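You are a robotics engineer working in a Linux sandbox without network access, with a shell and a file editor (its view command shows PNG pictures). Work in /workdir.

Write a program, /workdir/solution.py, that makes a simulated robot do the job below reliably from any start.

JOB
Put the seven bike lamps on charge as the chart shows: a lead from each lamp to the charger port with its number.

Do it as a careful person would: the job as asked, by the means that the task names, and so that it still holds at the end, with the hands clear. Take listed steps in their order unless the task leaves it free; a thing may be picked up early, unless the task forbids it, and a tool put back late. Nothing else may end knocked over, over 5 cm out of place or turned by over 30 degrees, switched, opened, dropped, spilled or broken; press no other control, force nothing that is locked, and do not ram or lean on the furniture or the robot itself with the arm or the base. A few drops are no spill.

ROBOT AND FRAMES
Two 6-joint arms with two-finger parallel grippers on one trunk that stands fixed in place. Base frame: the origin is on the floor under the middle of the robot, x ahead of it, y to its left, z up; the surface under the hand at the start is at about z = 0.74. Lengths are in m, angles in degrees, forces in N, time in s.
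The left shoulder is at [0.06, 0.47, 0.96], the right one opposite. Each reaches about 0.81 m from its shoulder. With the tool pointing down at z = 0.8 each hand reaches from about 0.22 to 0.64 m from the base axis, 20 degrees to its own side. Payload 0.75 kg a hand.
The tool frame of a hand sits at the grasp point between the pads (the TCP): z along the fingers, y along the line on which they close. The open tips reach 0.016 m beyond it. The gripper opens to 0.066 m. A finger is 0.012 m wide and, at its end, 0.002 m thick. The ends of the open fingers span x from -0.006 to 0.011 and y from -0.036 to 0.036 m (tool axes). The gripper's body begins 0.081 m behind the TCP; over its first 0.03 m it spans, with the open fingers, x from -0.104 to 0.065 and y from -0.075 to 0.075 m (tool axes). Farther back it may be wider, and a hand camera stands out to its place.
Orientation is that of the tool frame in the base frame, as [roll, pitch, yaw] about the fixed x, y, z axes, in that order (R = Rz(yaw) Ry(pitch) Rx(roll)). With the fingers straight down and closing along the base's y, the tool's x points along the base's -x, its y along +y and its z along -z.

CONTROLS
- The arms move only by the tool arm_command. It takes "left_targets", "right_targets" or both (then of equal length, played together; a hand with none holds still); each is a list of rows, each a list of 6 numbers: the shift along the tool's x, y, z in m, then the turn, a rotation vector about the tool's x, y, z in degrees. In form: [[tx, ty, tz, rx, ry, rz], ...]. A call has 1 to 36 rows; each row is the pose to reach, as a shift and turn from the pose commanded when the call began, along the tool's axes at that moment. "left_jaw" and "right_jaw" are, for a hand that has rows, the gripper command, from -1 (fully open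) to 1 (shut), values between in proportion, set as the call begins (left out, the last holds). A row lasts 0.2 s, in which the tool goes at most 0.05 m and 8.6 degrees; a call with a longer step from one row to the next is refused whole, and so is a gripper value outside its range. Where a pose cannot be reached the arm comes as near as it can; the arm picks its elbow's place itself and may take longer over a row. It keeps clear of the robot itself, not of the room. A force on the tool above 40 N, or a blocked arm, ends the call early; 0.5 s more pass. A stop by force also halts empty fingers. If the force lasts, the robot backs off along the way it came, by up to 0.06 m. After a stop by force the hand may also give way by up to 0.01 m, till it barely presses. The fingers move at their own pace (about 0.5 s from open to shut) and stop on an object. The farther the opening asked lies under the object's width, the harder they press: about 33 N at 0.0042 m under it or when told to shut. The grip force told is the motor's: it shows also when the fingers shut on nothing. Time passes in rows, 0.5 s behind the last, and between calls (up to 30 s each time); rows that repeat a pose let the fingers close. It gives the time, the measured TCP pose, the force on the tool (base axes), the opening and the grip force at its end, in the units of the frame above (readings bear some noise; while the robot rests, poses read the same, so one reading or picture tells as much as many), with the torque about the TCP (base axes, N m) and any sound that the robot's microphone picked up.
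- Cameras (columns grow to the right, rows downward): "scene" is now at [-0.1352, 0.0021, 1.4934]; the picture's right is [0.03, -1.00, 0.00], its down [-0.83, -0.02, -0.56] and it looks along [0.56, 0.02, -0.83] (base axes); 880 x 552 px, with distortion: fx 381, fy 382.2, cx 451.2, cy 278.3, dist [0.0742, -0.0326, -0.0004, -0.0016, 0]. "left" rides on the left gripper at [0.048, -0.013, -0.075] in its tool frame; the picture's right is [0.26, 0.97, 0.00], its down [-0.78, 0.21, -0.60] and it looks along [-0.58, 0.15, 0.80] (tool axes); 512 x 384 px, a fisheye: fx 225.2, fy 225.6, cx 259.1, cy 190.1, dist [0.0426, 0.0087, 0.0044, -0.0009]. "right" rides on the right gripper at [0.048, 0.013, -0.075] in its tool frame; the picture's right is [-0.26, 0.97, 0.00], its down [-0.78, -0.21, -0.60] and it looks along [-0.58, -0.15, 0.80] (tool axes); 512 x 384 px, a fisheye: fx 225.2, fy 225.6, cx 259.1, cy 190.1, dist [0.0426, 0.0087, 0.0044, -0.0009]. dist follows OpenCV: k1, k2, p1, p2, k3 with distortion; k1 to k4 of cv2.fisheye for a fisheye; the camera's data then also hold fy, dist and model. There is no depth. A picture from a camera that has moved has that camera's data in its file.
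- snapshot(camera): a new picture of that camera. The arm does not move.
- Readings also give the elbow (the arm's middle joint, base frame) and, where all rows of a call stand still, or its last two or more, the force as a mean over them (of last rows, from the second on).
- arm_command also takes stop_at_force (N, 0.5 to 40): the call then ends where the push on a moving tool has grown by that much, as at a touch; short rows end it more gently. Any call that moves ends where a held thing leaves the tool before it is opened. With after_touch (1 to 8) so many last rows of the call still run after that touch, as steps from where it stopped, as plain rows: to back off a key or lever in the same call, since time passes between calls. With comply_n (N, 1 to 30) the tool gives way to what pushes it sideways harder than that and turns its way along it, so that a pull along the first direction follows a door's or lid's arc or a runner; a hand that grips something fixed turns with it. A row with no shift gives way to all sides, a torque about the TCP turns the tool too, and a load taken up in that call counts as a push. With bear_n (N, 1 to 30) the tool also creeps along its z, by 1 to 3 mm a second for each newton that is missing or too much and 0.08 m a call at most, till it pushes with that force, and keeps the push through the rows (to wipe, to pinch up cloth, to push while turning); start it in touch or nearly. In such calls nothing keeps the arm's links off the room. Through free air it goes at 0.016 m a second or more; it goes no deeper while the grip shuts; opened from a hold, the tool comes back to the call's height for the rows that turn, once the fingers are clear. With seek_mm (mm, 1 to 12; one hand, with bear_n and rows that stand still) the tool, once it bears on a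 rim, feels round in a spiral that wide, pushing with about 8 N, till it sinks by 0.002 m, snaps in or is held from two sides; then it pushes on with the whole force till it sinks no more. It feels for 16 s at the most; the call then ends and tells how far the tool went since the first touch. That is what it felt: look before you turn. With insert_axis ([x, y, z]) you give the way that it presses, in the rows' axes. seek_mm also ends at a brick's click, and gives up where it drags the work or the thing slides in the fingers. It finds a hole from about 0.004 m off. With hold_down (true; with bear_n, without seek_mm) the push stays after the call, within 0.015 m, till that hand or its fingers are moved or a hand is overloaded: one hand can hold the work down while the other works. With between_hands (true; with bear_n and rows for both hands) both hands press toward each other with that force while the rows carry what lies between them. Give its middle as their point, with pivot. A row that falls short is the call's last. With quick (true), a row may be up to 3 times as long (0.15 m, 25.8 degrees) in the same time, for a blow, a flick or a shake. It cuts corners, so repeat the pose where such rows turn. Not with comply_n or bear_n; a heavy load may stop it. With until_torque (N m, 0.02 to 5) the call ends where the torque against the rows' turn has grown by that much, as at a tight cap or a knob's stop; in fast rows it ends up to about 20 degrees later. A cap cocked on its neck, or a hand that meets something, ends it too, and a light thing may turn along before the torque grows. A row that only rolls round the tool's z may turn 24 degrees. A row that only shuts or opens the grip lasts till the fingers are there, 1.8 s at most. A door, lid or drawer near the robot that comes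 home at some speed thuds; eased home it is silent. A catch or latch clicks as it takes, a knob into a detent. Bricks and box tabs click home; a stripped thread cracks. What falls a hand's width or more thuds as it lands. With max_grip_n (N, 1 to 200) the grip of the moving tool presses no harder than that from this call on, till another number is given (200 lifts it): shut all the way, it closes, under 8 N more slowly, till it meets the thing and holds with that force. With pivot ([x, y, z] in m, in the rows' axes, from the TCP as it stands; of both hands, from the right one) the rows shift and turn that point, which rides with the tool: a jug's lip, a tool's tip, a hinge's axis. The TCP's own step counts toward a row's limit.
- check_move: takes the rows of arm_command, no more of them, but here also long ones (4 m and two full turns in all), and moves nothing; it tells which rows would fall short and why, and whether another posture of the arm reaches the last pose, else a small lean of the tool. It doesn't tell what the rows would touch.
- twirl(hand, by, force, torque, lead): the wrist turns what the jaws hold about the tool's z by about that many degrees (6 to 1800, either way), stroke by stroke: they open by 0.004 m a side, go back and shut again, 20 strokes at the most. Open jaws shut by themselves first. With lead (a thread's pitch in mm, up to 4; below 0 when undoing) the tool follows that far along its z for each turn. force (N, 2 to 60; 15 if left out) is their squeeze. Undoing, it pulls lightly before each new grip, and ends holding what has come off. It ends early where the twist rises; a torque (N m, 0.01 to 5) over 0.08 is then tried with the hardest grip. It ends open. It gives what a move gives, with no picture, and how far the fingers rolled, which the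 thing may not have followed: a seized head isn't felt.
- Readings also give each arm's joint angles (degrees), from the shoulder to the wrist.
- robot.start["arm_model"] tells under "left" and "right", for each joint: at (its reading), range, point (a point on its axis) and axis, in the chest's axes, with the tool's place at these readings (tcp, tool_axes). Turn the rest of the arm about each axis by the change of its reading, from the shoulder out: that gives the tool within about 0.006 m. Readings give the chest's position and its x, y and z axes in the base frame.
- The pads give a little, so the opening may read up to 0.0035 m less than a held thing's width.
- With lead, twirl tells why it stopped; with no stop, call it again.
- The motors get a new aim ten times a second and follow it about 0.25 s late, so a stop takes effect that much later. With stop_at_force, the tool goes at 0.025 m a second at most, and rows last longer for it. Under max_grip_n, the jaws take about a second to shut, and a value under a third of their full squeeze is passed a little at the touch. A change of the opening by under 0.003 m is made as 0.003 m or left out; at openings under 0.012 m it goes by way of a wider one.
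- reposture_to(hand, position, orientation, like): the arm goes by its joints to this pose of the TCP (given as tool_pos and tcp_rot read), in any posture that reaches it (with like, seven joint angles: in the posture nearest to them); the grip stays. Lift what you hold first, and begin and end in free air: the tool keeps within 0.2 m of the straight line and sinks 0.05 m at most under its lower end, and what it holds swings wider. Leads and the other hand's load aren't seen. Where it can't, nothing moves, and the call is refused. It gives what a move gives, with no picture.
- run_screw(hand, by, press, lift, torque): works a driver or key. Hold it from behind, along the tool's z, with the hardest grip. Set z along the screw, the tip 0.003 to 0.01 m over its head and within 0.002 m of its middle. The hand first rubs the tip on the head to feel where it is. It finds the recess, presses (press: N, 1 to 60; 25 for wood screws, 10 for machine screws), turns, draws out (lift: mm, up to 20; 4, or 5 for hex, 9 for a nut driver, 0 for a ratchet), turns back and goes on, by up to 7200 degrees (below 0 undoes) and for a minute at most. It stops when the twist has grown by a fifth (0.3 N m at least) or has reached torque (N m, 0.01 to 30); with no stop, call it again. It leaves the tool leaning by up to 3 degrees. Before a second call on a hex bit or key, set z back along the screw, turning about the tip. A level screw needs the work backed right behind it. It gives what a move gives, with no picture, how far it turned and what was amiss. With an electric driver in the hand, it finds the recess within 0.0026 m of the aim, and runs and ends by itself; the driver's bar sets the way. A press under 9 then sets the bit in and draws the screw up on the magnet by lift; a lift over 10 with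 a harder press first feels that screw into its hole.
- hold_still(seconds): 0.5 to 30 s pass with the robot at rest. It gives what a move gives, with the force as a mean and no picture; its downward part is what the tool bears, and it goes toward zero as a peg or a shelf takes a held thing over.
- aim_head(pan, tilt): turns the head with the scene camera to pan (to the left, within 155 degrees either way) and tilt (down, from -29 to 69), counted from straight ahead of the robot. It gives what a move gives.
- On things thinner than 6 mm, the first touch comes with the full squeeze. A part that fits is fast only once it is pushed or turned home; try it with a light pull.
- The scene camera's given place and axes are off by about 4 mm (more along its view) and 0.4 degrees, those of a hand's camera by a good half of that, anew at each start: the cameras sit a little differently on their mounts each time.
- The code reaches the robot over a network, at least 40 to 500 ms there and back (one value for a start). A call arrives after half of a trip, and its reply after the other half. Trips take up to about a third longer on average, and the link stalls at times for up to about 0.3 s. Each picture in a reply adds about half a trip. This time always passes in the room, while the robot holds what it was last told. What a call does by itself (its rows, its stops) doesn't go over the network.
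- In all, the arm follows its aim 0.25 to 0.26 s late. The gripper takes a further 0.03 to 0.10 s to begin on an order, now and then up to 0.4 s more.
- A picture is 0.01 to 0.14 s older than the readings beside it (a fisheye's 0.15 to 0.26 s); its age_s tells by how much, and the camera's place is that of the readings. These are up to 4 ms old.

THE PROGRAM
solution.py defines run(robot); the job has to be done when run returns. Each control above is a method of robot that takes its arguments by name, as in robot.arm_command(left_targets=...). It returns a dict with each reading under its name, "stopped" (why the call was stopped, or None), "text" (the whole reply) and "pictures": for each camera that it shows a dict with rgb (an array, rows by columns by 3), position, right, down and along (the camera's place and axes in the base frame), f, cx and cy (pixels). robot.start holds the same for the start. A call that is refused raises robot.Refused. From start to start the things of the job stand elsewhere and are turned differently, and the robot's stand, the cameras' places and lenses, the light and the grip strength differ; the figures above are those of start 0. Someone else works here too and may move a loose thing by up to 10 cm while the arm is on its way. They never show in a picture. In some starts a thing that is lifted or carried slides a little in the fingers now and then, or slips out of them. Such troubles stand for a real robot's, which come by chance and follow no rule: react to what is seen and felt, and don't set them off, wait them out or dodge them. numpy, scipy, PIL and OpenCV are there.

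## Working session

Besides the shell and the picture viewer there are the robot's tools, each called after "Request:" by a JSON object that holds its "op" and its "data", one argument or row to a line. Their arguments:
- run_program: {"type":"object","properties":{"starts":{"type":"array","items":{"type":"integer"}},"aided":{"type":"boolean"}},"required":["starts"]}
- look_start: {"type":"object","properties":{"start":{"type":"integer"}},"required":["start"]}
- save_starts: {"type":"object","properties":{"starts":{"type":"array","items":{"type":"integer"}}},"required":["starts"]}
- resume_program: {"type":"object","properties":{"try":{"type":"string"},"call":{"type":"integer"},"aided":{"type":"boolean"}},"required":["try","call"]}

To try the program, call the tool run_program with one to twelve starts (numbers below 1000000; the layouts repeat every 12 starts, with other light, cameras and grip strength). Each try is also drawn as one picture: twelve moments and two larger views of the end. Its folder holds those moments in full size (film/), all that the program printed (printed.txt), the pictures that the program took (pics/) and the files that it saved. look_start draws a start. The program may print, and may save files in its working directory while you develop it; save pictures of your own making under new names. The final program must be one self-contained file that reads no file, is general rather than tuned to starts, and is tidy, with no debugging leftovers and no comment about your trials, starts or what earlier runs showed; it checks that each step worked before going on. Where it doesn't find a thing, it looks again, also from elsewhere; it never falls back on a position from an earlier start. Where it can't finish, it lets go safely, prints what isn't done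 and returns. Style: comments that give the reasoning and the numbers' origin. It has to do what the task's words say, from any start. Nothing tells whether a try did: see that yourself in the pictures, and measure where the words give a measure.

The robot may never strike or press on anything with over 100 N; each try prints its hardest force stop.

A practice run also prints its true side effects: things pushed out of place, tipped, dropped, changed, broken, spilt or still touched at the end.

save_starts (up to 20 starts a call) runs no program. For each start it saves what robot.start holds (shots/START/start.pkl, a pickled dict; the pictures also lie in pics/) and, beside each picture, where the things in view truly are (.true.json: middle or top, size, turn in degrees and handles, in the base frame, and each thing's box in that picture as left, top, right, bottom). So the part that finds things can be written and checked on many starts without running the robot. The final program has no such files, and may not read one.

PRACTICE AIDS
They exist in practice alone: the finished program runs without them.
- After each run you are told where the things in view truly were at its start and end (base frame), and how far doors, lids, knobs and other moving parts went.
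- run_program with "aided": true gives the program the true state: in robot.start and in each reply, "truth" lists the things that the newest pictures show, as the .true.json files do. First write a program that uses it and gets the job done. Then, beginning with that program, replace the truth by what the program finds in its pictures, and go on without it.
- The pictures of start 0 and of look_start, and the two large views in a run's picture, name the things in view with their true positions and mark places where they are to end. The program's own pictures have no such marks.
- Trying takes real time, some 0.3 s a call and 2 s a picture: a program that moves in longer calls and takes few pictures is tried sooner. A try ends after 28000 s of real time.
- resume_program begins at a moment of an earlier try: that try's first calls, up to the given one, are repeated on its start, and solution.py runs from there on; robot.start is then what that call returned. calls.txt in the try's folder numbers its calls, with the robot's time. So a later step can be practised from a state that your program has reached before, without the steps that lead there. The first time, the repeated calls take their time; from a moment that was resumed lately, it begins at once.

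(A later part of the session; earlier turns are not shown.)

```bash
cd /workdir
cat summ.py; cat lg.sh; python summ.py 023 114 115 116 117 118 119 120 121 122 123 124 125
```

```text
import sys,glob,re
K={'black wide':'Bw','white wide':'Ww','round':'R','small flat':'S'}
for d in sorted(glob.glob('runs/%s_*'%sys.argv[1])):
    if len(sys.argv)>2 and d.split('start')[-1] not in sys.argv[2:]: continue
    out=[]
    for l in open(d+'/log.txt'):
        m=re.search(r'== connect (.*) socket (\d+) attempt (\d+) t ([\d.]+)',l)
        if m: out.append('\n  %s %s%s:'%(m[4].split('.')[0],K[m[1]],m[2]) if m[3]=='0' else '|'); continue
        if '-- shift' in l: out.append('sh'+[v for k,v in K.items() if k in l][0])
        elif ' take ' in l: out.append('g'+l.split()[-1])
        elif 'PROBE' in l: out.append('SNAP' if 'PROBE snap' in l else 'o')
        elif 'BEAR' in l: out.append('b')
        elif 'DRIVE' in l: out.append('d')
        elif 'SHORT' in l: out.append('SHORT')
        elif 'NO RESYNC' in l: out.append('NORESYNC')
        elif l[5:].startswith('END') or 'Traceback' in l: out.append(l[5:].strip())
        elif 'ROOM' in l: out.append('\n  room')
        elif ' tip ' in l: out.append('TIP')
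        elif l[5:].startswith('CHECK'): out.append('CHECK')
        elif 'SEEK' in l: out.append('SNAP' if 'SEEK snap' in l else 'k')
        elif ' press ' in l: out.append('p')
        elif 'HEARD' in l and 'snap' in l: out.append('!')
        elif 'HEARD' in l: out.append(l.split()[-1])
        elif 'regrip' in l: out.append('rg')
        elif 'spot' in l: out.append('lay')
        elif 'PUT OFF' in l or 'DOUBT' in l: out.append(l[5:].strip())
        elif 'hover' in l and float(re.search(r'match (-?[\d.]+)',l)[1])<0.5: out.append('nohover')
        elif ' view ' in l: out.append('v')
    s=' '.join(out).replace('! SNAP','K!').replace('v v','vv').replace('v v','vv').replace('p p','pp').replace('p p','pp').replace('p !','p!').replace('! p','p!').replace('! d','d!').replace('d d','dd').replace('d d','dd').replace('o d','od')
    print(d.split('_')[-1],s.replace('\n ',' ;'))
#!/bin/sh
# lg.sh run start from to [extra grep -v]
awk -v a=$3 -v b=$4 '{n=substr($0,1,4)+0} n>=a && n<=b' runs/$1_start$2/log.txt | grep -v "held\|  see\|${5:-zzzz}" | sed 's/np.float64//g; s/Grip(toe=\([-0-9.(]\{1,7\}\)[^,]*, opening=\(.\{5\}\)[^,]*,/G(\1 \2/; s/backward=//' | cut -c1-${W:-200}
start114 vvvvvvvvvv  ; room v shWw v g17.0 lay vv  ; 98 R8: v g10.7 K!  ; 140 Bw0: v g17.0 odd! v  ; 178 R10: v g10.7 K!  ; 211 Bw2: v g17.0 od! v  ; 247 Bw1: v g17.0 od!  ; 282 R7: v g10.4 K! v shBw v g17.0 lay vvv  ; 372 Bw3: v g17.0 odd!  ; 410 R9: v g10.4 K! vv  ; 453 Ww5: vv g17.0 oddd!  ; 495 S11: v g11.8 od! v  ; 529 Ww6: v shWw g4.4 lay | v g17.0 odd!  ; 596 S12: v g11.8 od! v shWw v g17.0 lay v  ; 675 Ww4: v g17.4 odd!  ; 713 S13: v shS g11.8 lay | v g8.1 rg pop lay v shWw v g17.0 lay v  ; 821 Ww4: v g19.2 shWw g11.8 lay | v g19.2 lay | v g20.0 shWw v nohover | v g8.9 lay TIP | v g8.9 shWw nohover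 | v g8.9 lay TIP | v g17.0 odd!  ; 1041 S13: v g14.1 lay | v g14.1 rg pop lay v  ; 1107 S13: v g11.8 od!  ; 1140 Ww4: v g8.9 lay TIP | END 13 sim 1167 real 5749
start115 vvvvvv  ; room v shWw v g16.9 lay v  ; room v shBw g16.8 lay vvv  ; 124 Bw0: v g16.8 odd!  ; 157 R8: v g10.4 K! v  ; 191 R10: v g10.4 k dddd!  ; 245 Bw2: v g16.9 od! v  ; 281 Bw1: v g16.8 odd!  ; 318 R7: v g10.4 K! v shBw v g16.9 lay vv  ; 404 Bw3: v g16.9 odd!  ; 441 R9: v g10.4 K! v  ; 477 S11: v g11.8 od!  ; 512 Ww5: v g16.8 odd! v  ; 547 Ww6: v g16.8 od!  ; 579 S12: v g11.8 od! v shWw v g16.9 lay v  ; 658 Ww4: v g16.8 od!  ; 693 S13: v g11.9 odd! CHECK DOUBTFUL black wide 0 END 14 sim 751 real 3616
start116 vvvvvv  ; room v shWw v g16.7 lay v  ; room v shBw g17.0 lay vv  ; 125 R8: v g10.5 K!  ; 158 Bw0: v g16.7 od! v  ; 196 R10: v g10.5 K!  ; 231 Bw2: v g17.0 odd! v  ; 275 Bw1: v g17.0 odd!  ; 316 R7: v g10.2 K! v shBw g16.7 lay vv  ; 393 Bw3: v g17.0 odd!  ; 434 R9: v g10.5 K! v  ; 474 S11: v g11.9 od!  ; 513 Ww5: v g16.7 od! v  ; 550 Ww6: v g17.0 odd!  ; 588 S12: v g11.9 od! v shWw v g17.0 lay v  ; 673 S13: v g11.9 o k d!  ; 742 Ww4: v g17.0 od! CHECK DOUBTFUL black wide 0 END 14 sim 806 real 3844
start117 vvvvvv  ; room v shWw v g16.8 lay vv  ; 94 R8: vvvv g10.5 K!  ; 142 Bw0: v g16.8 od! v  ; 182 R10: v g10.5 K!  ; 223 Bw2: v g16.8 odd! v  ; 266 Bw1: v g16.8 oddd!  ; 310 R7: v g10.5 k d! v shBw v g16.8 lay vv  ; 410 Bw3: v g16.8 odd!  ; 452 R9: v g0.0 | v g10.5 K! v  ; 514 Ww6: v g16.8 od!  ; 551 S12: v g11.8 oddddd! v  ; 602 S11: v g12.0 od!  ; 637 Ww5: v g16.8 od! v shWw v g16.8 lay v  ; 727 S13: v g11.8 od!  ; 768 Ww4: v g16.8 oddd! CHECK DOUBTFUL black wide 1 rg dddddd DOUBTFUL black wide 0 END 14 sim 868 real 3886
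start118 vvvvvvvvvvv  ; room v shWw v g16.8 lay v  ; 94 R8: v g10.5 K!  ; 122 Bw0: v g16.8 od! v  ; 158 Bw1: v g16.8 od!  ; 190 R7: v g10.2 K! v  ; 228 R10: v g10.5 K!  ; 258 Bw2: v g16.8 od! v shBw v g16.8 lay v  ; 336 Bw3: v g16.8 od!  ; 368 R9: v g10.5 K! v  ; 410 S11: v g11.7 od!  ; 445 Ww5: v g16.8 od! v  ; 478 Ww6: v g16.8 od!  ; 510 S12: v g11.7 odd! v shWw v g16.8 lay v  ; 591 S13: v g11.7 od!  ; 627 Ww4: v g16.8 odddddd! CHECK DOUBTFUL black wide 0 END 14 sim 693 real 3370
start119 vvvvvv  ; room v shWw v g16.8 lay vv  ; 92 Bw2: v g16.8 odd!  ; 131 R10: v g10.4 K! v  ; 169 Bw0: v g16.8 odd!  ; 208 R8: v g10.4 K! v  ; 253 Bw3: v g16.8 odd!  ; 291 R9: v g10.1 K! v shBw v g16.8 lay vv  ; 386 Bw1: v g16.8 od!  ; 428 R7: v g10.4 k dddd! v  ; 497 S11: v g11.8 od!  ; 537 Ww5: v g16.8 odddddd rg d! v  ; 608 Ww6: v g16.8 od!  ; 645 S12: v g11.8 od! v shWw v g16.8 lay v  ; 735 S13: v g11.8 od!  ; 777 Ww4: v g16.8 od! CHECK DOUBTFUL black wide 0 END 14 sim 846 real 3810
start120 vvvvvv  ; room v shWw v g16.9 lay vv  ; 79 R10: v g10.4 k dddd!  ; 131 Bw2: v g16.9 odd!  ; room v shBw g16.9 lay v  ; 201 Bw3: v g16.9 odd!  ; 234 R9: v g10.4 K! v  ; 272 Bw0: v g16.9 od!  ; 302 R8: v g10.4 K! v shBw v g16.9 lay vv  ; 390 Bw1: v g16.9 od!  ; 424 R7: v g10.4 K! v  ; 464 S11: v g11.7 oddd!  ; 502 Ww5: v g16.9 oddd! v  ; 539 Ww6: v g16.9 od!  ; 568 S12: v g11.7 odd! v shWw v g16.9 lay v shWw g16.9 lay v  ; 678 S13: v g11.7 od!  ; 714 Ww4: v g16.9 odd! CHECK DOUBTFUL round 9 END 14 sim 774 real 3846
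start121 vvvvvvvvvv  ; room v shWw v g17.0 lay vv  ; 109 R8: v g10.6 K!  ; 153 Bw0: v g17.0 oddd! v  ; 199 Bw1: v g17.0 odd!  ; 240 R7: v g10.2 K! v  ; 278 Bw2: v g16.8 odd!  ; 317 R10: vvvv g10.6 K! v shBw g17.0 lay vv  ; 411 Bw3: v g16.8 odd!  ; 454 R9: v shR g10.6 lay | v g10.4 K! v  ; 524 S11: v g11.8 odd!  ; 566 Ww5: v g17.0 odd! v  ; 609 Ww6: v g16.8 odd!  ; 647 S12: v g11.8 od! v shWw v g16.8 lay v  ; 736 Ww4: v g9.0 shWw v g11.8 lay | v shWw g7.8 lay SHORT TIP | v g9.3 shWw g7.8 lay TIP | v g9.0 lay TIP | v g9.0 shWw g0.0 | v g9.0 lay TIP | v g9.0 shWw nohover | v g9.0 lay TIP v shWw g16.8 lay v shWw g18.6 lay v  ; 1129 Ww4: vvvvv shWw g3.8 lay | END 12 sim 1188 real 5883
start122 vvvvvvvvvv  ; room v shWw v g16.8 lay vv  ; 119 Bw0: v g16.8 od!  ; 157 R8: v g10.5 K! v  ; 197 R10: v g10.5 K!  ; 240 Bw2: v g16.8 od! v shR g10.5 lay  ; 303 Bw1: v g16.8 odd!  ; 348 R7: v g10.1 k ddddd! v shBw v g16.8 lay vvvvv  ; 479 Bw3: v g16.8 od!  ; 522 R9: v shR rg pop lay vv  ; 583 Bw3: v g16.8 od!  ; 621 R9: v g10.1 K!  ; room v shWw g16.8 lay v  ; 700 S11: v g11.7 odd!  ; 741 Ww5: v g16.8 odd! v  ; 785 Ww6: v g16.8 od!  ; 824 S12: v g12.1 od! v shWw v g16.8 lay v  ; 916 S13: v g12.1 od!  ; 961 Ww4: v g16.8 od! CHECK DOUBTFUL black wide 0 END 14 sim 1036 real 4534
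start123 vvvvvv  ; room v shWw v g11.8 lay vvvv  ; room v shBw g16.8 lay vvvv  ; 130 R8: vvvv g10.5 K!  ; 173 Bw0: vvvv g16.9 odd! v  ; 220 R10: v g10.6 K!  ; 254 Bw2: v g16.8 od! v  ; 290 Bw1: v g16.9 odd!  ; 325 R7: v g10.2 K! v shBw g16.8 lay v  ; 400 Bw3: v g16.8 od!  ; 433 R9: v shR rg pop lay vvv  ; 491 Bw3: vv g16.8 od!  ; 527 R9: v g10.5 K! v  ; 562 S11: v g11.8 od!  ; 597 Ww5: v g16.8 od! v  ; 631 Ww6: v g16.9 od!  ; 663 S12: v g11.8 odd! v shWw v g16.9 lay v  ; 745 S13: v g11.8 od!  ; 782 Ww4: v g16.8 od! CHECK DOUBTFUL small flat 13 rg dddddd DOUBTFUL small flat 12 DOUBTFUL black wide 0 END 14 sim 876 real 4129
start124 vvvvvv  ; room v shWw v g16.7 lay vv  ; room v shBw g17.0 lay vvvvv  ; 134 Bw0: vvvv g10.3 | vv g8.9 lay TIP | vv g16.7 odd!  ; 239 R8: v shR g2.7 lay | vvvv g10.3 K! v  ; 311 R10: v g10.5 K!  ; 344 Bw2: v g16.7 odd! v shBw g16.7 lay vv  ; 424 Bw3: v g16.7 od!  ; 462 R9: v g10.5 K! v  ; 498 Bw1: v g17.0 od!  ; 533 R7: v g10.5 K! v  ; 580 Ww5: v g16.7 oddd!  ; 617 S11: v g11.9 odd! v  ; 652 Ww6: v g16.7 odd!  ; 687 S12: v g11.9 od! v shWw v g17.0 lay v  ; 768 S13: v g11.9 od!  ; 806 Ww4: v g17.0 odd! CHECK DOUBTFUL black wide 0 rg dddddd END 14 sim 895 real 4116
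start125 vvvvvv  ; room v shWw v g16.9 lay  ; room v shWw g16.9 lay vvvvv  ; room v shBw g16.7 lay vvvvvvvvvv  ; 205 Bw2: vvvv g16.7 odd!  ; 252 R10: vv shR g10.3 lay | v g10.4 K! v  ; 314 Bw0: v g16.7 od!  ; 346 R8: v g10.4 K! vvvvv shBw v g10.4 lay vvvv  ; 452 Bw1: v g16.7 od!  ; 484 R7: v g10.3 K!  ; room v shWw g16.7 lay vv shBw v g16.9 lay v  ; 593 Bw3: v g16.7 odd!  ; 632 R9: v g10.4 k dddddd rg d! v shWw g16.7 lay v  ; 755 Ww5: v g16.7 oddd!  ; 791 S11: v g11.8 od! v  ; 829 Ww6: v g16.7 oddd!  ; 867 S12: v g11.8 od! v shWw v g16.9 lay v  ; 951 S13: v g11.8 od!  ; 988 Ww4: v g16.7 od! CHECK DOUBTFUL black wide 0 END 14 sim 1047 real 5226
```

```bash
cd /workdir && cat src/8_job.py | sed -n 1,420p
```

```text
# ---------------------------------------------------------------- the job
class GiveUp(Exception):
    """A step cannot be done as things lie."""

class Interrupted(Exception):
    """A plug has come out again, so the plan has to be made anew."""

HOIST = 0.43
SWINGS = (0, 35, -35, 70, -70)
PATIENCE = 2800
Grip = collections.namedtuple('Grip', 'toe opening lean backward')
Sitting = collections.namedtuple('Sitting', 'out middle')

def grip_pose(p, heading, grip):
    """The tool's pose with the fingers' heels level with the underside of a plug whose middle is over `p`."""
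    R = attitude(wrap(heading + 180 * grip.backward), grip.lean)
    toe = p + heading_vector(heading) * grip.toe
    return np.r_[(toe - R @ TOE)[:2], p[2] - (R @ HEEL)[2]], R

def tip_of(plug, held):
    return held[0] + held[1] @ plug.kind.tip

def on_table(place):
    return np.array([place[0], place[1], TABLE])

def cheapest(spots, otherwise, *further):
    """The best of (cost, place) `spots` when the `further` costs of a place are added, which are slow to reckon."""
    best = np.inf, otherwise
    for cost, place in sorted(spots, key=lambda spot: spot[0]):
        for more in further:
            cost += more(place) if cost < best[0] else 0
        if cost < best[0]:
            best = cost, place
    log('spot', '%.1f' % best[0], best[1] * [1e3, 1e3, 1])  #DEV
    return best[1]

def landing(plug, place):
    """For a hoisted lead laid down with this plug at `place`: where its other plug comes to lie, and the point for it to hang from."""
    aside = -0.05 if plug is plug.lead.plugs[0] else 0.05
    return place * [1, 1, 0] + [-0.03, aside, 0], np.array([place[0] + 0.025, place[1] + 1.25 * aside, TABLE + HOIST])

def tail_of(R, heading):
    """The point (tool axes) from which the cable hangs down, for a plug gripped at this heading with the tool's attitude R."""
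    return R.T @ heading_vector(heading) * -0.045

class Job:
    def __init__(self, robot):
        self.robot = robot
        self.hands = left, right = Hand(robot, 'left'), Hand(robot, 'right')
        self.leads, self.ports, self.refuted = [], None, []
        X, Y = np.meshgrid(np.arange(0.2, 0.6, 2 * MM), np.arange(-0.5, 0.62, 2 * MM), indexing='ij')
        self.floor, self.busy = np.stack([X, Y, np.full_like(X, TABLE + 2 * MM)], -1), np.full(X.shape, 0.08, np.float32)

    # ---- looking
    def plugs(self):
        return [plug for lead in self.leads for plug in lead.plugs]

    def seated(self):
        return [plug for plug in self.plugs() if plug.seated]

    def loose_leads(self):
        return [lead for lead in self.leads if not lead.ends_in()]

    def seat(self, socket):
        """The pose of a plug's middle when it is home."""
        return self.station.world(MARKS[socket] - [BODY / 2 + 0.5 * MM, 0, 0]), self.station.R

    def use(self, hand):
        for other in self.hands:
            if other is not hand:
                other.park()
        return hand

    def look(self, hand, skip=(), least=1):
        return hand.look(self.station, [plug.socket for plug in self.seated()] + list(skip), least)

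    def find_station(self):
        for hand in self.hands:
            hand.park()
        for tilt in (None, 48, 62):
            if tilt:
                self.robot.aim_head(pan=0, tilt=tilt)
            self.station, score = find_station(Camera(self.robot.snapshot(camera='scene')['pictures']['scene']))
            log('station', self.station.origin * 1000, self.station.heading, score)  #DEV
            if score > 6:
                self.numbers = Numbers(self.station)
                return
        raise GiveUp('the charger and the lamps were not found')

    def calibrate(self, hand):
        """Learn this arm's errors from close views of the charger's and the lamps' marks."""
        self.use(hand)
        hand.model.see_fingers(Camera(self.robot.start['pictures'][hand.side]), self.robot.start[hand.side + '_finger_gap'])
        views = [(-0.05, 0.11, 0.115, -10, 40), (-0.055, 0.02, 0.085, -10, 42), (-0.03, 0.25, 0.13, 0, 12), (-0.07, 0.07, 0.12, -15, 38)]
        marks = 0
        for number, (x, y, z, heading, lean) in enumerate(views + views):
            hand.move((self.station.world([x, hand.sign * y, z]), attitude(self.station.heading + hand.sign * heading, lean)), gap=OPEN)
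            self.numbers.see(self.look(hand, least=2 if marks else 9))
            marks += len(hand.marks)
            log('calibrate', hand.side, len(hand.marks))  #DEV
            if number >= 2 and marks >= 28:
                return
        raise GiveUp(f'the {hand.side} hand could not make out the charger')

    def from_above(self, x, y, height):
        """A picture with the table's point (x, y) in the band that the fingers leave open."""
        def views(hand):
            for lean, aside in itertools.product((0, 6, 12, 18), np.arange(0, 0.3, 0.03)):
                R = attitude(-15 * hand.sign, lean)
                eye = np.array([x - (height + 0.075) * np.tan(np.radians(6.5 + lean)), y + hand.sign * aside, TABLE + height + 0.075])
                pose = eye - R @ hand.model.mount_p, R
                yield hand.strain(*pose) + lean / 10 + aside / 0.04 + 2.5 * hand.parked, hand, pose
        _, hand, pose = min((view for hand in self.hands for view in views(hand)), key=lambda view: view[0])
        self.use(hand).move(pose, gap=OPEN)
        return self.look(hand)

    def look_down(self, x, y, height=0.19):
        """A picture from above, and the loose plugs in it."""
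        camera = self.from_above(x, y, height)
        self.numbers.see(camera)
        near = np.linalg.norm((self.floor - camera.p)[..., :2], axis=-1) < height + 0.075
        self.busy = np.where(near & (camera.sample(self.floor, camera.clear) > 0.99), camera.sample(self.floor, clutter(camera)), self.busy)
        free = copy.copy(camera)
        for plug in self.seated():
            free.clear = free.clear * (1 - cover(camera, plug.kind.solids[:1], *self.seat(plug.socket), 1))
        found = find_plugs(free, self.station)
        log('view', '%.3f %.3f' % (x, y), ' '.join('%s(%.0f,%.0f,%.0f)%.2f' % (k.name[0] + k.name[-1], p[0] * 1e3, p[1] * 1e3, p[2], c) for k, p, c in found if c > 0.6))  #DEV
        return free, found

    def sweep(self):
        """Viewpoints that between them show all of the table in front of the station."""
        x, y = self.station.origin[:2]
        return [(x - back, y + side * aside, height) for back, height, asides in ((0.15, 0.19, (0.07, 0.21, 0.35)), (0.07, 0.13, (0.05, 0.15, 0.25, 0.35)), (0.24, 0.19, (0.1, 0.3)))
                for side in (1, -1) for aside in asides]

    def survey(self):
        found = []
        for hand, asides in zip(self.hands[::-1], ((-0.29, -0.19, -0.06), (0.33, 0.21, 0.07))):
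            self.calibrate(hand)
            for aside in asides:
                found += self.look_down(*self.station.world([-0.085, aside, 0])[:2])[1]
        for view in self.sweep():
            if pair_up(distinct(found))[1]:
                break
            found += self.look_down(*view)[1]
        self.leads = pair_up(distinct(found))[0]
        for height in (0.15, 0.19):
            for lamp in self.numbers.read()[1]:
                self.look_down(*self.station.world(LAMPS[lamp] - [0.06, 0, 0])[:2], height)
        self.ports, doubtful = self.numbers.read()
        log('ports', self.ports + 1, 'leads', [(p.kind.name, p.place[:2] * 1000) for p in self.plugs()])  #DEV
        if doubtful:
            raise GiveUp("the lamps' numbers could not be read")

    def locate(self, plug, everywhere=False):
        """Find a plug afresh, with all those of its kind that it could be taken for. Gives whether it was found."""
        self.heed_pops()
        loose = [other for other in self.plugs() if not other.seated]
        x, y = min(plug.place[0], self.station.origin[0] - 0.06), plug.place[1]
        views = [(x, y, 0.19), (x - 0.07, y, 0.19), (x, y + 0.09, 0.14), (x, y - 0.09, 0.14)]
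        if everywhere:
            views += sorted(self.sweep(), key=lambda view: np.hypot(view[0] - x, view[1] - y))
        found, cameras = [], []
        for number, view in enumerate(views):
            camera, more = self.look_down(*view)
            if plug.adrift and plug.kind.on_edge:
                more += [sighting(camera, plug.kind, one.place, True) for one in distinct(more) if one.kind.white == plug.kind.white]
            found, cameras = found + more, cameras + [camera]
            matched = identify(loose, found, cameras, self.refuted)
            now = matched[plug].place if plug in matched else plug.place
            wanted = [other for other in loose if other.kind is plug.kind and min(distance(other.place, now), distance(other.place, plug.place)) < 0.17]
            if distance(now, plug.place) > 0.12 and not all(other in matched for other in wanted):
                del matched[plug]
            credits = {other: matched[other].credit if other in matched else 0 for other in wanted}
            if min(credits.values()) > (0.68 if number < 1 else 0.6) or (number >= 3 and credits[plug] > 0.55):
                break
        for other, (_, place, credit) in matched.items():
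            if other is plug or (credit > (0.55 if other in wanted else 0.68) and (in_view(cameras, other) or apart(place, other.place) < 0.12)):
                if apart(place, other.place) > 0.006: log('   moved', other.kind.name, other.place * [1e3, 1e3, 1], place * [1e3, 1e3, 1], '%.2f' % credit)  #DEV
                other.place, other.adrift = place, 0.04 if other.adrift and credit < 0.68 else 0
        if plug not in matched: log('   NOT FOUND', plug.kind.name, plug.place * [1e3, 1e3, 1])  #DEV
        return plug in matched

    # ---- taking hold
    def blocked(self, p, R, opening):
        """Whether the gripper, coming down to this pose, would meet the station or a plug that is in it."""
        corners = [np.vstack([a, (a[:, None] + a[None]).reshape(-1, 3) / 2]) for a in finger_solids(opening)]
        x, y, z = self.station.local(p + np.vstack(corners + [CASING]) @ R.T).T
        hit = (x > -3 * MM) & (z < 0.085)
        for plug in self.seated():
            hit |= (x > -0.042) & (np.abs(y - MARKS[plug.socket, 1]) < 0.011) & (z < MARKS[plug.socket, 2] + 0.008)
        return hit.any()

    def holding(self, socket, lean):
        """About the tool's pose when it holds a plug home in this socket."""
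        p, _ = self.seat(socket)
        return grip_pose(p - 5 * MM * UP, self.station.heading, Grip(7 * MM, 0, lean, False))

    def hand_for(self, socket):
        return min(self.hands, key=lambda hand: min(hand.strain(*self.holding(socket, lean)) for lean in (14, 20, 26)))

    def lean_for(self, hand, kind, place, socket):
        """The cost and the lean of the best grip that serves both to take a plug from `place` and to put it in."""
        def cost(lean):
            opening = kind.width + 9 * MM
            p, R = grip_pose(on_table(place), place[2], Grip(5 * MM, opening, lean, False))
            total = ((lean - 16) / 9) ** 2 + 0.6 * hand.strain(p, R) + hand.strain(*self.holding(socket, lean))
            return total if np.isinf(total) or not self.blocked(p, R, opening) else np.inf
        return min((cost(lean), lean) for lean in range(12, 29, 2))

    def hover(self, hand, plug, grip):
        """Look at a plug from just over it. Gives the picture, or None if the plug is no longer there."""
        p, R = grip_pose(on_table(plug.place), plug.place[2], grip)
        back = R[:, 0] * [1, 1, 0]
        self.use(hand).move((p + 0.085 * UP + 0.025 * back, R), (p + 0.03 * UP + 0.004 * back, R), gap=plug.kind.width + 14 * MM)
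        camera = self.look(hand)
        place, match = max((fit_lying(camera, plug.kind, plug.place, (s * MM, s * MM, 2 * s), 9) for s in (1.5, 3.5)), key=lambda fit: fit[1])
        x = np.r_[place, 0, 0]
        if match < 0.65:
            tilted, better = fit_resting(camera, plug.kind, plug.place)
            x, match = (tilted, better) if better > max(match + 0.08, 0.62) else (x, match)
        log('hover', hand.side, plug.kind.name, grip, 'match %.2f' % match, (x[:3] - plug.place) * [1e3, 1e3, 1], 'at', x[:3] * [1e3, 1e3, 1], x[3:], hand.marks)  #DEV
        if match > 0.5:
            plug.place, plug.pitch = x[:3], x[3]
            return camera
        self.refute(plug)
        self.rise(hand)

    def refute(self, plug):
        """The plug is not where it seemed to be: it may be anywhere now, and what looks like it there counts for less."""
        self.refuted.append((plug.kind, plug.place))
        plug.adrift = 0.1

    def clearest(self, camera, plug, grips):
        """Of `grips` (best first) the one whose fingers come down clear of cables, and how much is still in their way."""
        p, R = lying(plug.kind, plug.place)
        others = clutter(camera, cover(camera, plug.kind.solids + [plug.kind.nose, drum((-29, 5), (-42, 9))], p, R, 3))
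        def in_the_way(grip):
            along = grip.toe + np.arange(-1, 15) * MM * (1 if grip.backward else -1)
            across = np.arange(2 * MM, grip.opening / 2 + 3.5 * MM, MM)
            spots = np.array(list(itertools.product(along, np.r_[across, -across], (2 * MM, 6 * MM)))) - [0, 0, plug.kind.height / 2]
            if self.blocked(*grip_pose(on_table(plug.place), plug.place[2], grip), grip.opening):
                return np.inf
            return camera.sample((p + spots @ R.T)[None], others).sum() / (2 if grip.toe > -0.02 else 1)
        amounts = np.array([in_the_way(grip) for grip in grips])
        best = np.argmin(np.maximum(amounts, 3) + 0.4 * np.arange(len(grips)))
        log('   clear', amounts, grips[best])  #DEV
        return grips[best], amounts[best]

    def take(self, hand, plug, grip):
        """Grip a plug. Gives its pose in tool axes, or None, with the hand raised again, if the fingers missed it."""
        kind = plug.kind
        p, R = grip_pose(on_table(plug.place), plug.place[2], grip)
        for aside in (0, 8 * MM, 16 * MM):
            opening, down = min(grip.opening + 2 * aside, OPEN), p + aside * np.sign(R[0, 1]) * R[:, 1]
            hand.move((down + 0.014 * UP, R), gap=opening, step=0.01)
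            hand.move((down - 3 * MM * UP, R), step=0.005, free=False)
            if not (hand.fell_short and p[0] < 0.3):
                break
        hand.grip(0.0)
        hand.snapped = plug.snapped = False
        (at, axes), gap = hand.pose(), hand.gap()
        log('take', 'off', R.T @ (at - p) * 1000, 'dz %.1f' % ((at - p)[2] * 1000), 'gap %.1f' % (gap * 1000))  #DEV
        mistaken = MATE[kind].fits(gap) and grip.toe > -BODY / 2
        if mistaken or not 1.5 * MM < gap < kind.width + 3.5 * MM:
            for _ in range(3 if mistaken else 1):
                self.refute(plug)
            self.let_go(hand, opening)
            return None
        height = (at + axes @ HEEL)[2] - TABLE
        middle = resting(kind, [*plug.place, plug.pitch, 0])[0]
        held = axes.T @ (middle - at + UP * (height if height < 2 * MM else 0)) * [1, 0, 1]
        lean = np.degrees(np.arctan2(axes[2, 0], axes[2, 2])) % 360 - 180
        plug.partner.adrift = plug.adrift = 0.1
        plug.misses = 0
        return held, attitude(0, lean).T @ turn('z', 180 * grip.backward) @ turn('y', plug.pitch)

    def route(self, hand, plug, goal):
        """The way for a plug just gripped: back from under any cable on its nose, up, and across to behind the pose `goal`."""
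        (p, R), (to, R_to) = hand.pose(), goal
        back, high = -heading_vector(plug.place[2]), TABLE + np.clip(0.06 + 0.4 * distance(to, p), 0.09, 0.15)
        return [(p + 0.012 * UP + 0.02 * back, R), (np.r_[(p + 0.025 * back)[:2], high], R), (np.array([to[0] - 0.025, to[1], high]), R_to)]

    def hoist(self, hand, plug, place, goal):
        """Lift a loose lead till all of it hangs free, take it across, and lower it so that its bend falls backward.
        Gives whether it came along all the way."""
        (p, R), (to, R_to), over = hand.pose(), goal, landing(plug, place)[1]
        tail = tail_of(R, plug.place[2])
        if not self.carry(hand, plug, [(p + 0.012 * UP - 0.02 * heading_vector(plug.place[2]), R)]):
            return False
        top = np.array([np.clip(p[0] - 0.05, 0.29, self.station.origin[0] - 0.12), hand.sign * max(hand.sign * p[1], -0.02), over[2]])
        end = to + R_to @ tail
        down = [np.array([over[0] - 0.13, (over[1] + end[1]) / 2, TABLE + 0.18]), end + [-0.03, 0, 0.07], end + 0.02 * UP]
        for less in (0, 0.06, 0.12, 0.2):
            legs = hand.easy_way([[top - less * UP], [over - less * UP], down], R_to, tail)
            log('HOIST', plug.kind.name, less, bool(legs))  #DEV
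            if legs:
                return all(self.carry(hand, plug, leg, gently=True) for leg in legs)
        return self.carry(hand, plug, self.route(hand, plug, goal) + [(to + 0.02 * UP, R_to)])

    def carry(self, hand, plug, poses, gently=False):
        """Gives whether the plug came along all the way."""
        arrived = hand.glide(poses) if gently else hand.move(*poses, step=0.03)
        plug.place = np.r_[hand.pose()[0][:2], plug.place[2]]
        return arrived and hand.gap() > 1.5 * MM

    def rise(self, hand):
        p, R = hand.pose()
        hand.move((np.r_[p[:2], max(p[2], TABLE + 0.10)], R))

    def let_go(self, hand, opening):
        hand.grip(opening)
        p, R = hand.pose()
        hand.move((p - 0.03 * R[:, 2], R), (np.r_[(p - 0.03 * R[:, 2])[:2], max(p[2] + 0.03, TABLE + 0.10)], R))

    def crowding(self, moving):
        """Gives the cost of a place for one of the `moving` plugs: for what lies in the fingers' way there, and for its twins and seated plugs near by."""
        busy, others = self.busy.copy(), [plug for plug in self.plugs() if not plug.seated and plug not in moving]
        for plug in moving + others:
            near = np.linalg.norm(self.floor[..., :2] - plug.place[:2], axis=-1) < 0.022
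            busy[near] = 0.4 * busy[near] if plug in moving else 1
        crowd = cv2.blur(busy, (17, 23)) + cv2.blur(busy, (31, 41))
        def cost(plug, place):
            i, j = np.round((place[:2] - self.floor[0, 0, :2]) / (2 * MM)).astype(int)
            twins = sum(60 * max(0.07 - distance(place, other.place), 0) for other in others if other.kind is plug.kind)
            return 25 * crowd[i, j] + twins + 30 * max(0.1 - min((distance(place, other.place) for other in self.seated()), default=1), 0)
        return cost

    def awkwardness(self, plug, place):
        """How hard it would be to take a plug for its socket from `place`, where it may well settle a little turned."""
        taker = self.hand_for(plug.socket)
        return sum(0.9 * min(self.lean_for(taker, plug.kind, place + [0.01, 0, swing], plug.socket)[0], 25) for swing in (25, -25))

    def spot_for_plug(self, hand, plug, grip, stretch):
        """A clear place for a plug whose other end stays where it is; `stretch` asks for a far one, which draws a twist out of the cable."""
        crowding, anchor, spots = self.crowding([plug]), plug.partner.place, []
        for x, y in itertools.product(self.station.origin[0] - np.arange(0.08, 0.23, 0.012), np.arange(-0.40, 0.545, 0.012)):
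            step, length = distance((x, y), plug.place), distance((x, y), anchor)
            cost = crowding(plug, np.array([x, y])) + 8 * step + 100 * max(0.03 - step, 0) + 60 * max(length - 0.28, 0) + 40 * stretch * max(0.26 - length, 0)
            taut, away = np.clip((length - 0.24) / 0.1, 0, 1), np.degrees(np.arctan2(y - anchor[1], x - anchor[0]))
            spots += [(cost + abs(swing) / 12 + taut * max(abs(wrap(away - swing)) - 55, 0) / 7, np.array([x, y, swing])) for swing in SWINGS]
        return cheapest(spots, plug.place, lambda place: 0.5 * hand.strain(*grip_pose(on_table(place), place[2], grip)), lambda place: self.awkwardness(plug, place))

    def spot_for_lead(self, hand, plug, grip, wish):
        """A clear place for the held plug of a loose lead: its middle at the y `wish`, or without one where it can best be plugged in from."""
        lead, partner, face = plug.lead, plug.partner, self.station.origin[0]
        crowding, spots = self.crowding([plug, partner]), []
        others = [other for other in self.loose_leads() if other is not lead]
        for x, y in itertools.product(face - np.array([0.08, 0.10, 0.12]), np.arange(-0.36, 0.55, 0.012)):
            place = np.array([x, y, 0])
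            places = [place if end is plug else landing(plug, place)[0] for end in lead.plugs]
            cost = sum(map(crowding, lead.plugs, places)) + 2 * sum(overlap(places, other) for other in others)
            if wish is None:
                cost += 4 * distance(place, plug.place) + min(snags(places, self.span(lead), lead.white, face)) \
                    + 30 * sum(max(abs(seat - there[1]) - 0.3, 0) for seat, there in zip(self.span(lead), places))
            else:
                beyond = (np.mean(places, 0)[1] - wish) * np.sign(wish - np.mean(lead.places(), 0)[1])
                cost += max(30 * beyond, -150 * beyond)
            spots += [(cost + abs(swing) / 8, place + [0, 0, swing]) for swing in SWINGS]
        def laying(place):
            return 0.5 * hand.strain(*grip_pose(on_table(place), place[2], grip))
        def reaching(place):
            R = grip_pose(place, place[2], grip)[1]
            return min(10, *(0.5 * hand.strain(*pose) for pose in slanted(landing(plug, place)[1], R, tail_of(R, place[2]))))
        def taking(place):
            return 0 if wish is not None else self.awkwardness(plug, place) + self.awkwardness(partner, landing(plug, place)[0])
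        return cheapest(spots, plug.place, laying, reaching, taking)

    def topple(self, hand, plug):
        """Tip over a flat plug that stands on its edge between the fingers. The finger rises as it pushes, as the plug's side has to."""
        kind, (p, R) = plug.kind, hand.pose()
        plug.topples += 1
        aside, start = R[:, 1] * (-1) ** plug.topples, np.r_[p[:2], TABLE - (R @ HEEL)[2] + kind.width / 2]
        hand.grip(kind.height + 10 * MM)
        hand.move((start, R), step=0.004)
        hand.move(*((start + (across * aside + up * UP) * MM, R) for across, up in ((4, 0), (11, 5.5), (25, 5.5))), step=0.003, free=False)
        log('   tip', plug.topples, (hand.pose()[0] - start) * 1000)  #DEV
        self.rise(hand)

    def lay_down(self, hand, plug, grip, whole, wish=None):
        """Set the held plug down at a free spot, alone or with its `whole` lead; if it snags on the way there, under the hand."""
        kind, partner = plug.kind, plug.partner
        on_edge = kind.on_edge and grip.toe > -BODY / 2 and kind.on_edge.fits(hand.gap())
        crossed = [other for other in self.loose_leads() if whole and other is not plug.lead and overlap(plug.lead.places(), other)]
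        if hand.gap() > 1.5 * MM:
            place = self.spot_for_lead(hand, plug, grip, wish) if whole else self.spot_for_plug(hand, plug, grip, bool(on_edge))
            p, R = grip_pose(on_table(place), place[2], grip)
            if self.hoist(hand, plug, place, (p, R)) if whole else self.carry(hand, plug, self.route(hand, plug, (p, R)) + [(p + 0.02 * UP, R)]):
                plug.place, plug.adrift = place, 0.04
                if whole:
                    partner.place, partner.adrift = landing(plug, place)[0], 0.05
            else:
                at, R = hand.pose()
                p = np.array([min(at[0], self.station.origin[0] - 0.07), at[1], p[2]])
                if whole and at[2] > TABLE + HOIST - 0.1:
                    partner.place = plug.place
            if hand.gap() > 1.5 * MM:
                hand.move((p + MM * UP, R), step=0.006, free=False)
        if on_edge and hand.gap() > 1.5 * MM:
            self.topple(hand, plug)
        else:
            self.let_go(hand, min(max(hand.gap(), kind.height) + 8 * MM, OPEN))
        self.robot.snapshot(camera='scene')  #DEV
        self.refuted = [(kind, place) for kind, place in self.refuted if min(distance(place, end) for end in plug.lead.places()) > 0.04]
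        disturbed = [end for other in crossed for end in other.plugs]
        for end in disturbed:
            end.adrift = 0.08
        for end in disturbed:
            if end.adrift > 0.04:
                self.locate(end)

    def shift(self, plug, whole, wish=None):
        """Move a plug that is out of its hand's reach, hemmed in or under a cable: alone, or its `whole` lead by the end that is
        the easier to take. The wide end is better for that, as the other slips more easily from under a lead. Gives whether it was gripped."""
        lead, options = plug.lead, []
        log('-- shift', [end.kind.name for end in (lead.plugs if whole else [plug])], wish, 't', max(h.reply['time'] for h in self.hands))  #DEV
        for end, hand, lean, backward in itertools.product(lead.plugs if whole else [plug], self.hands, (10, 18, 26, 34), (False, True)):
            for toe in (5 * MM, -14 * MM, -35 * MM):
                grip = Grip(toe - 10 * MM * backward, end.kind.width + 9 * MM, lean, backward)
                p, R = grip_pose(on_table(end.place), end.place[2], grip)
```

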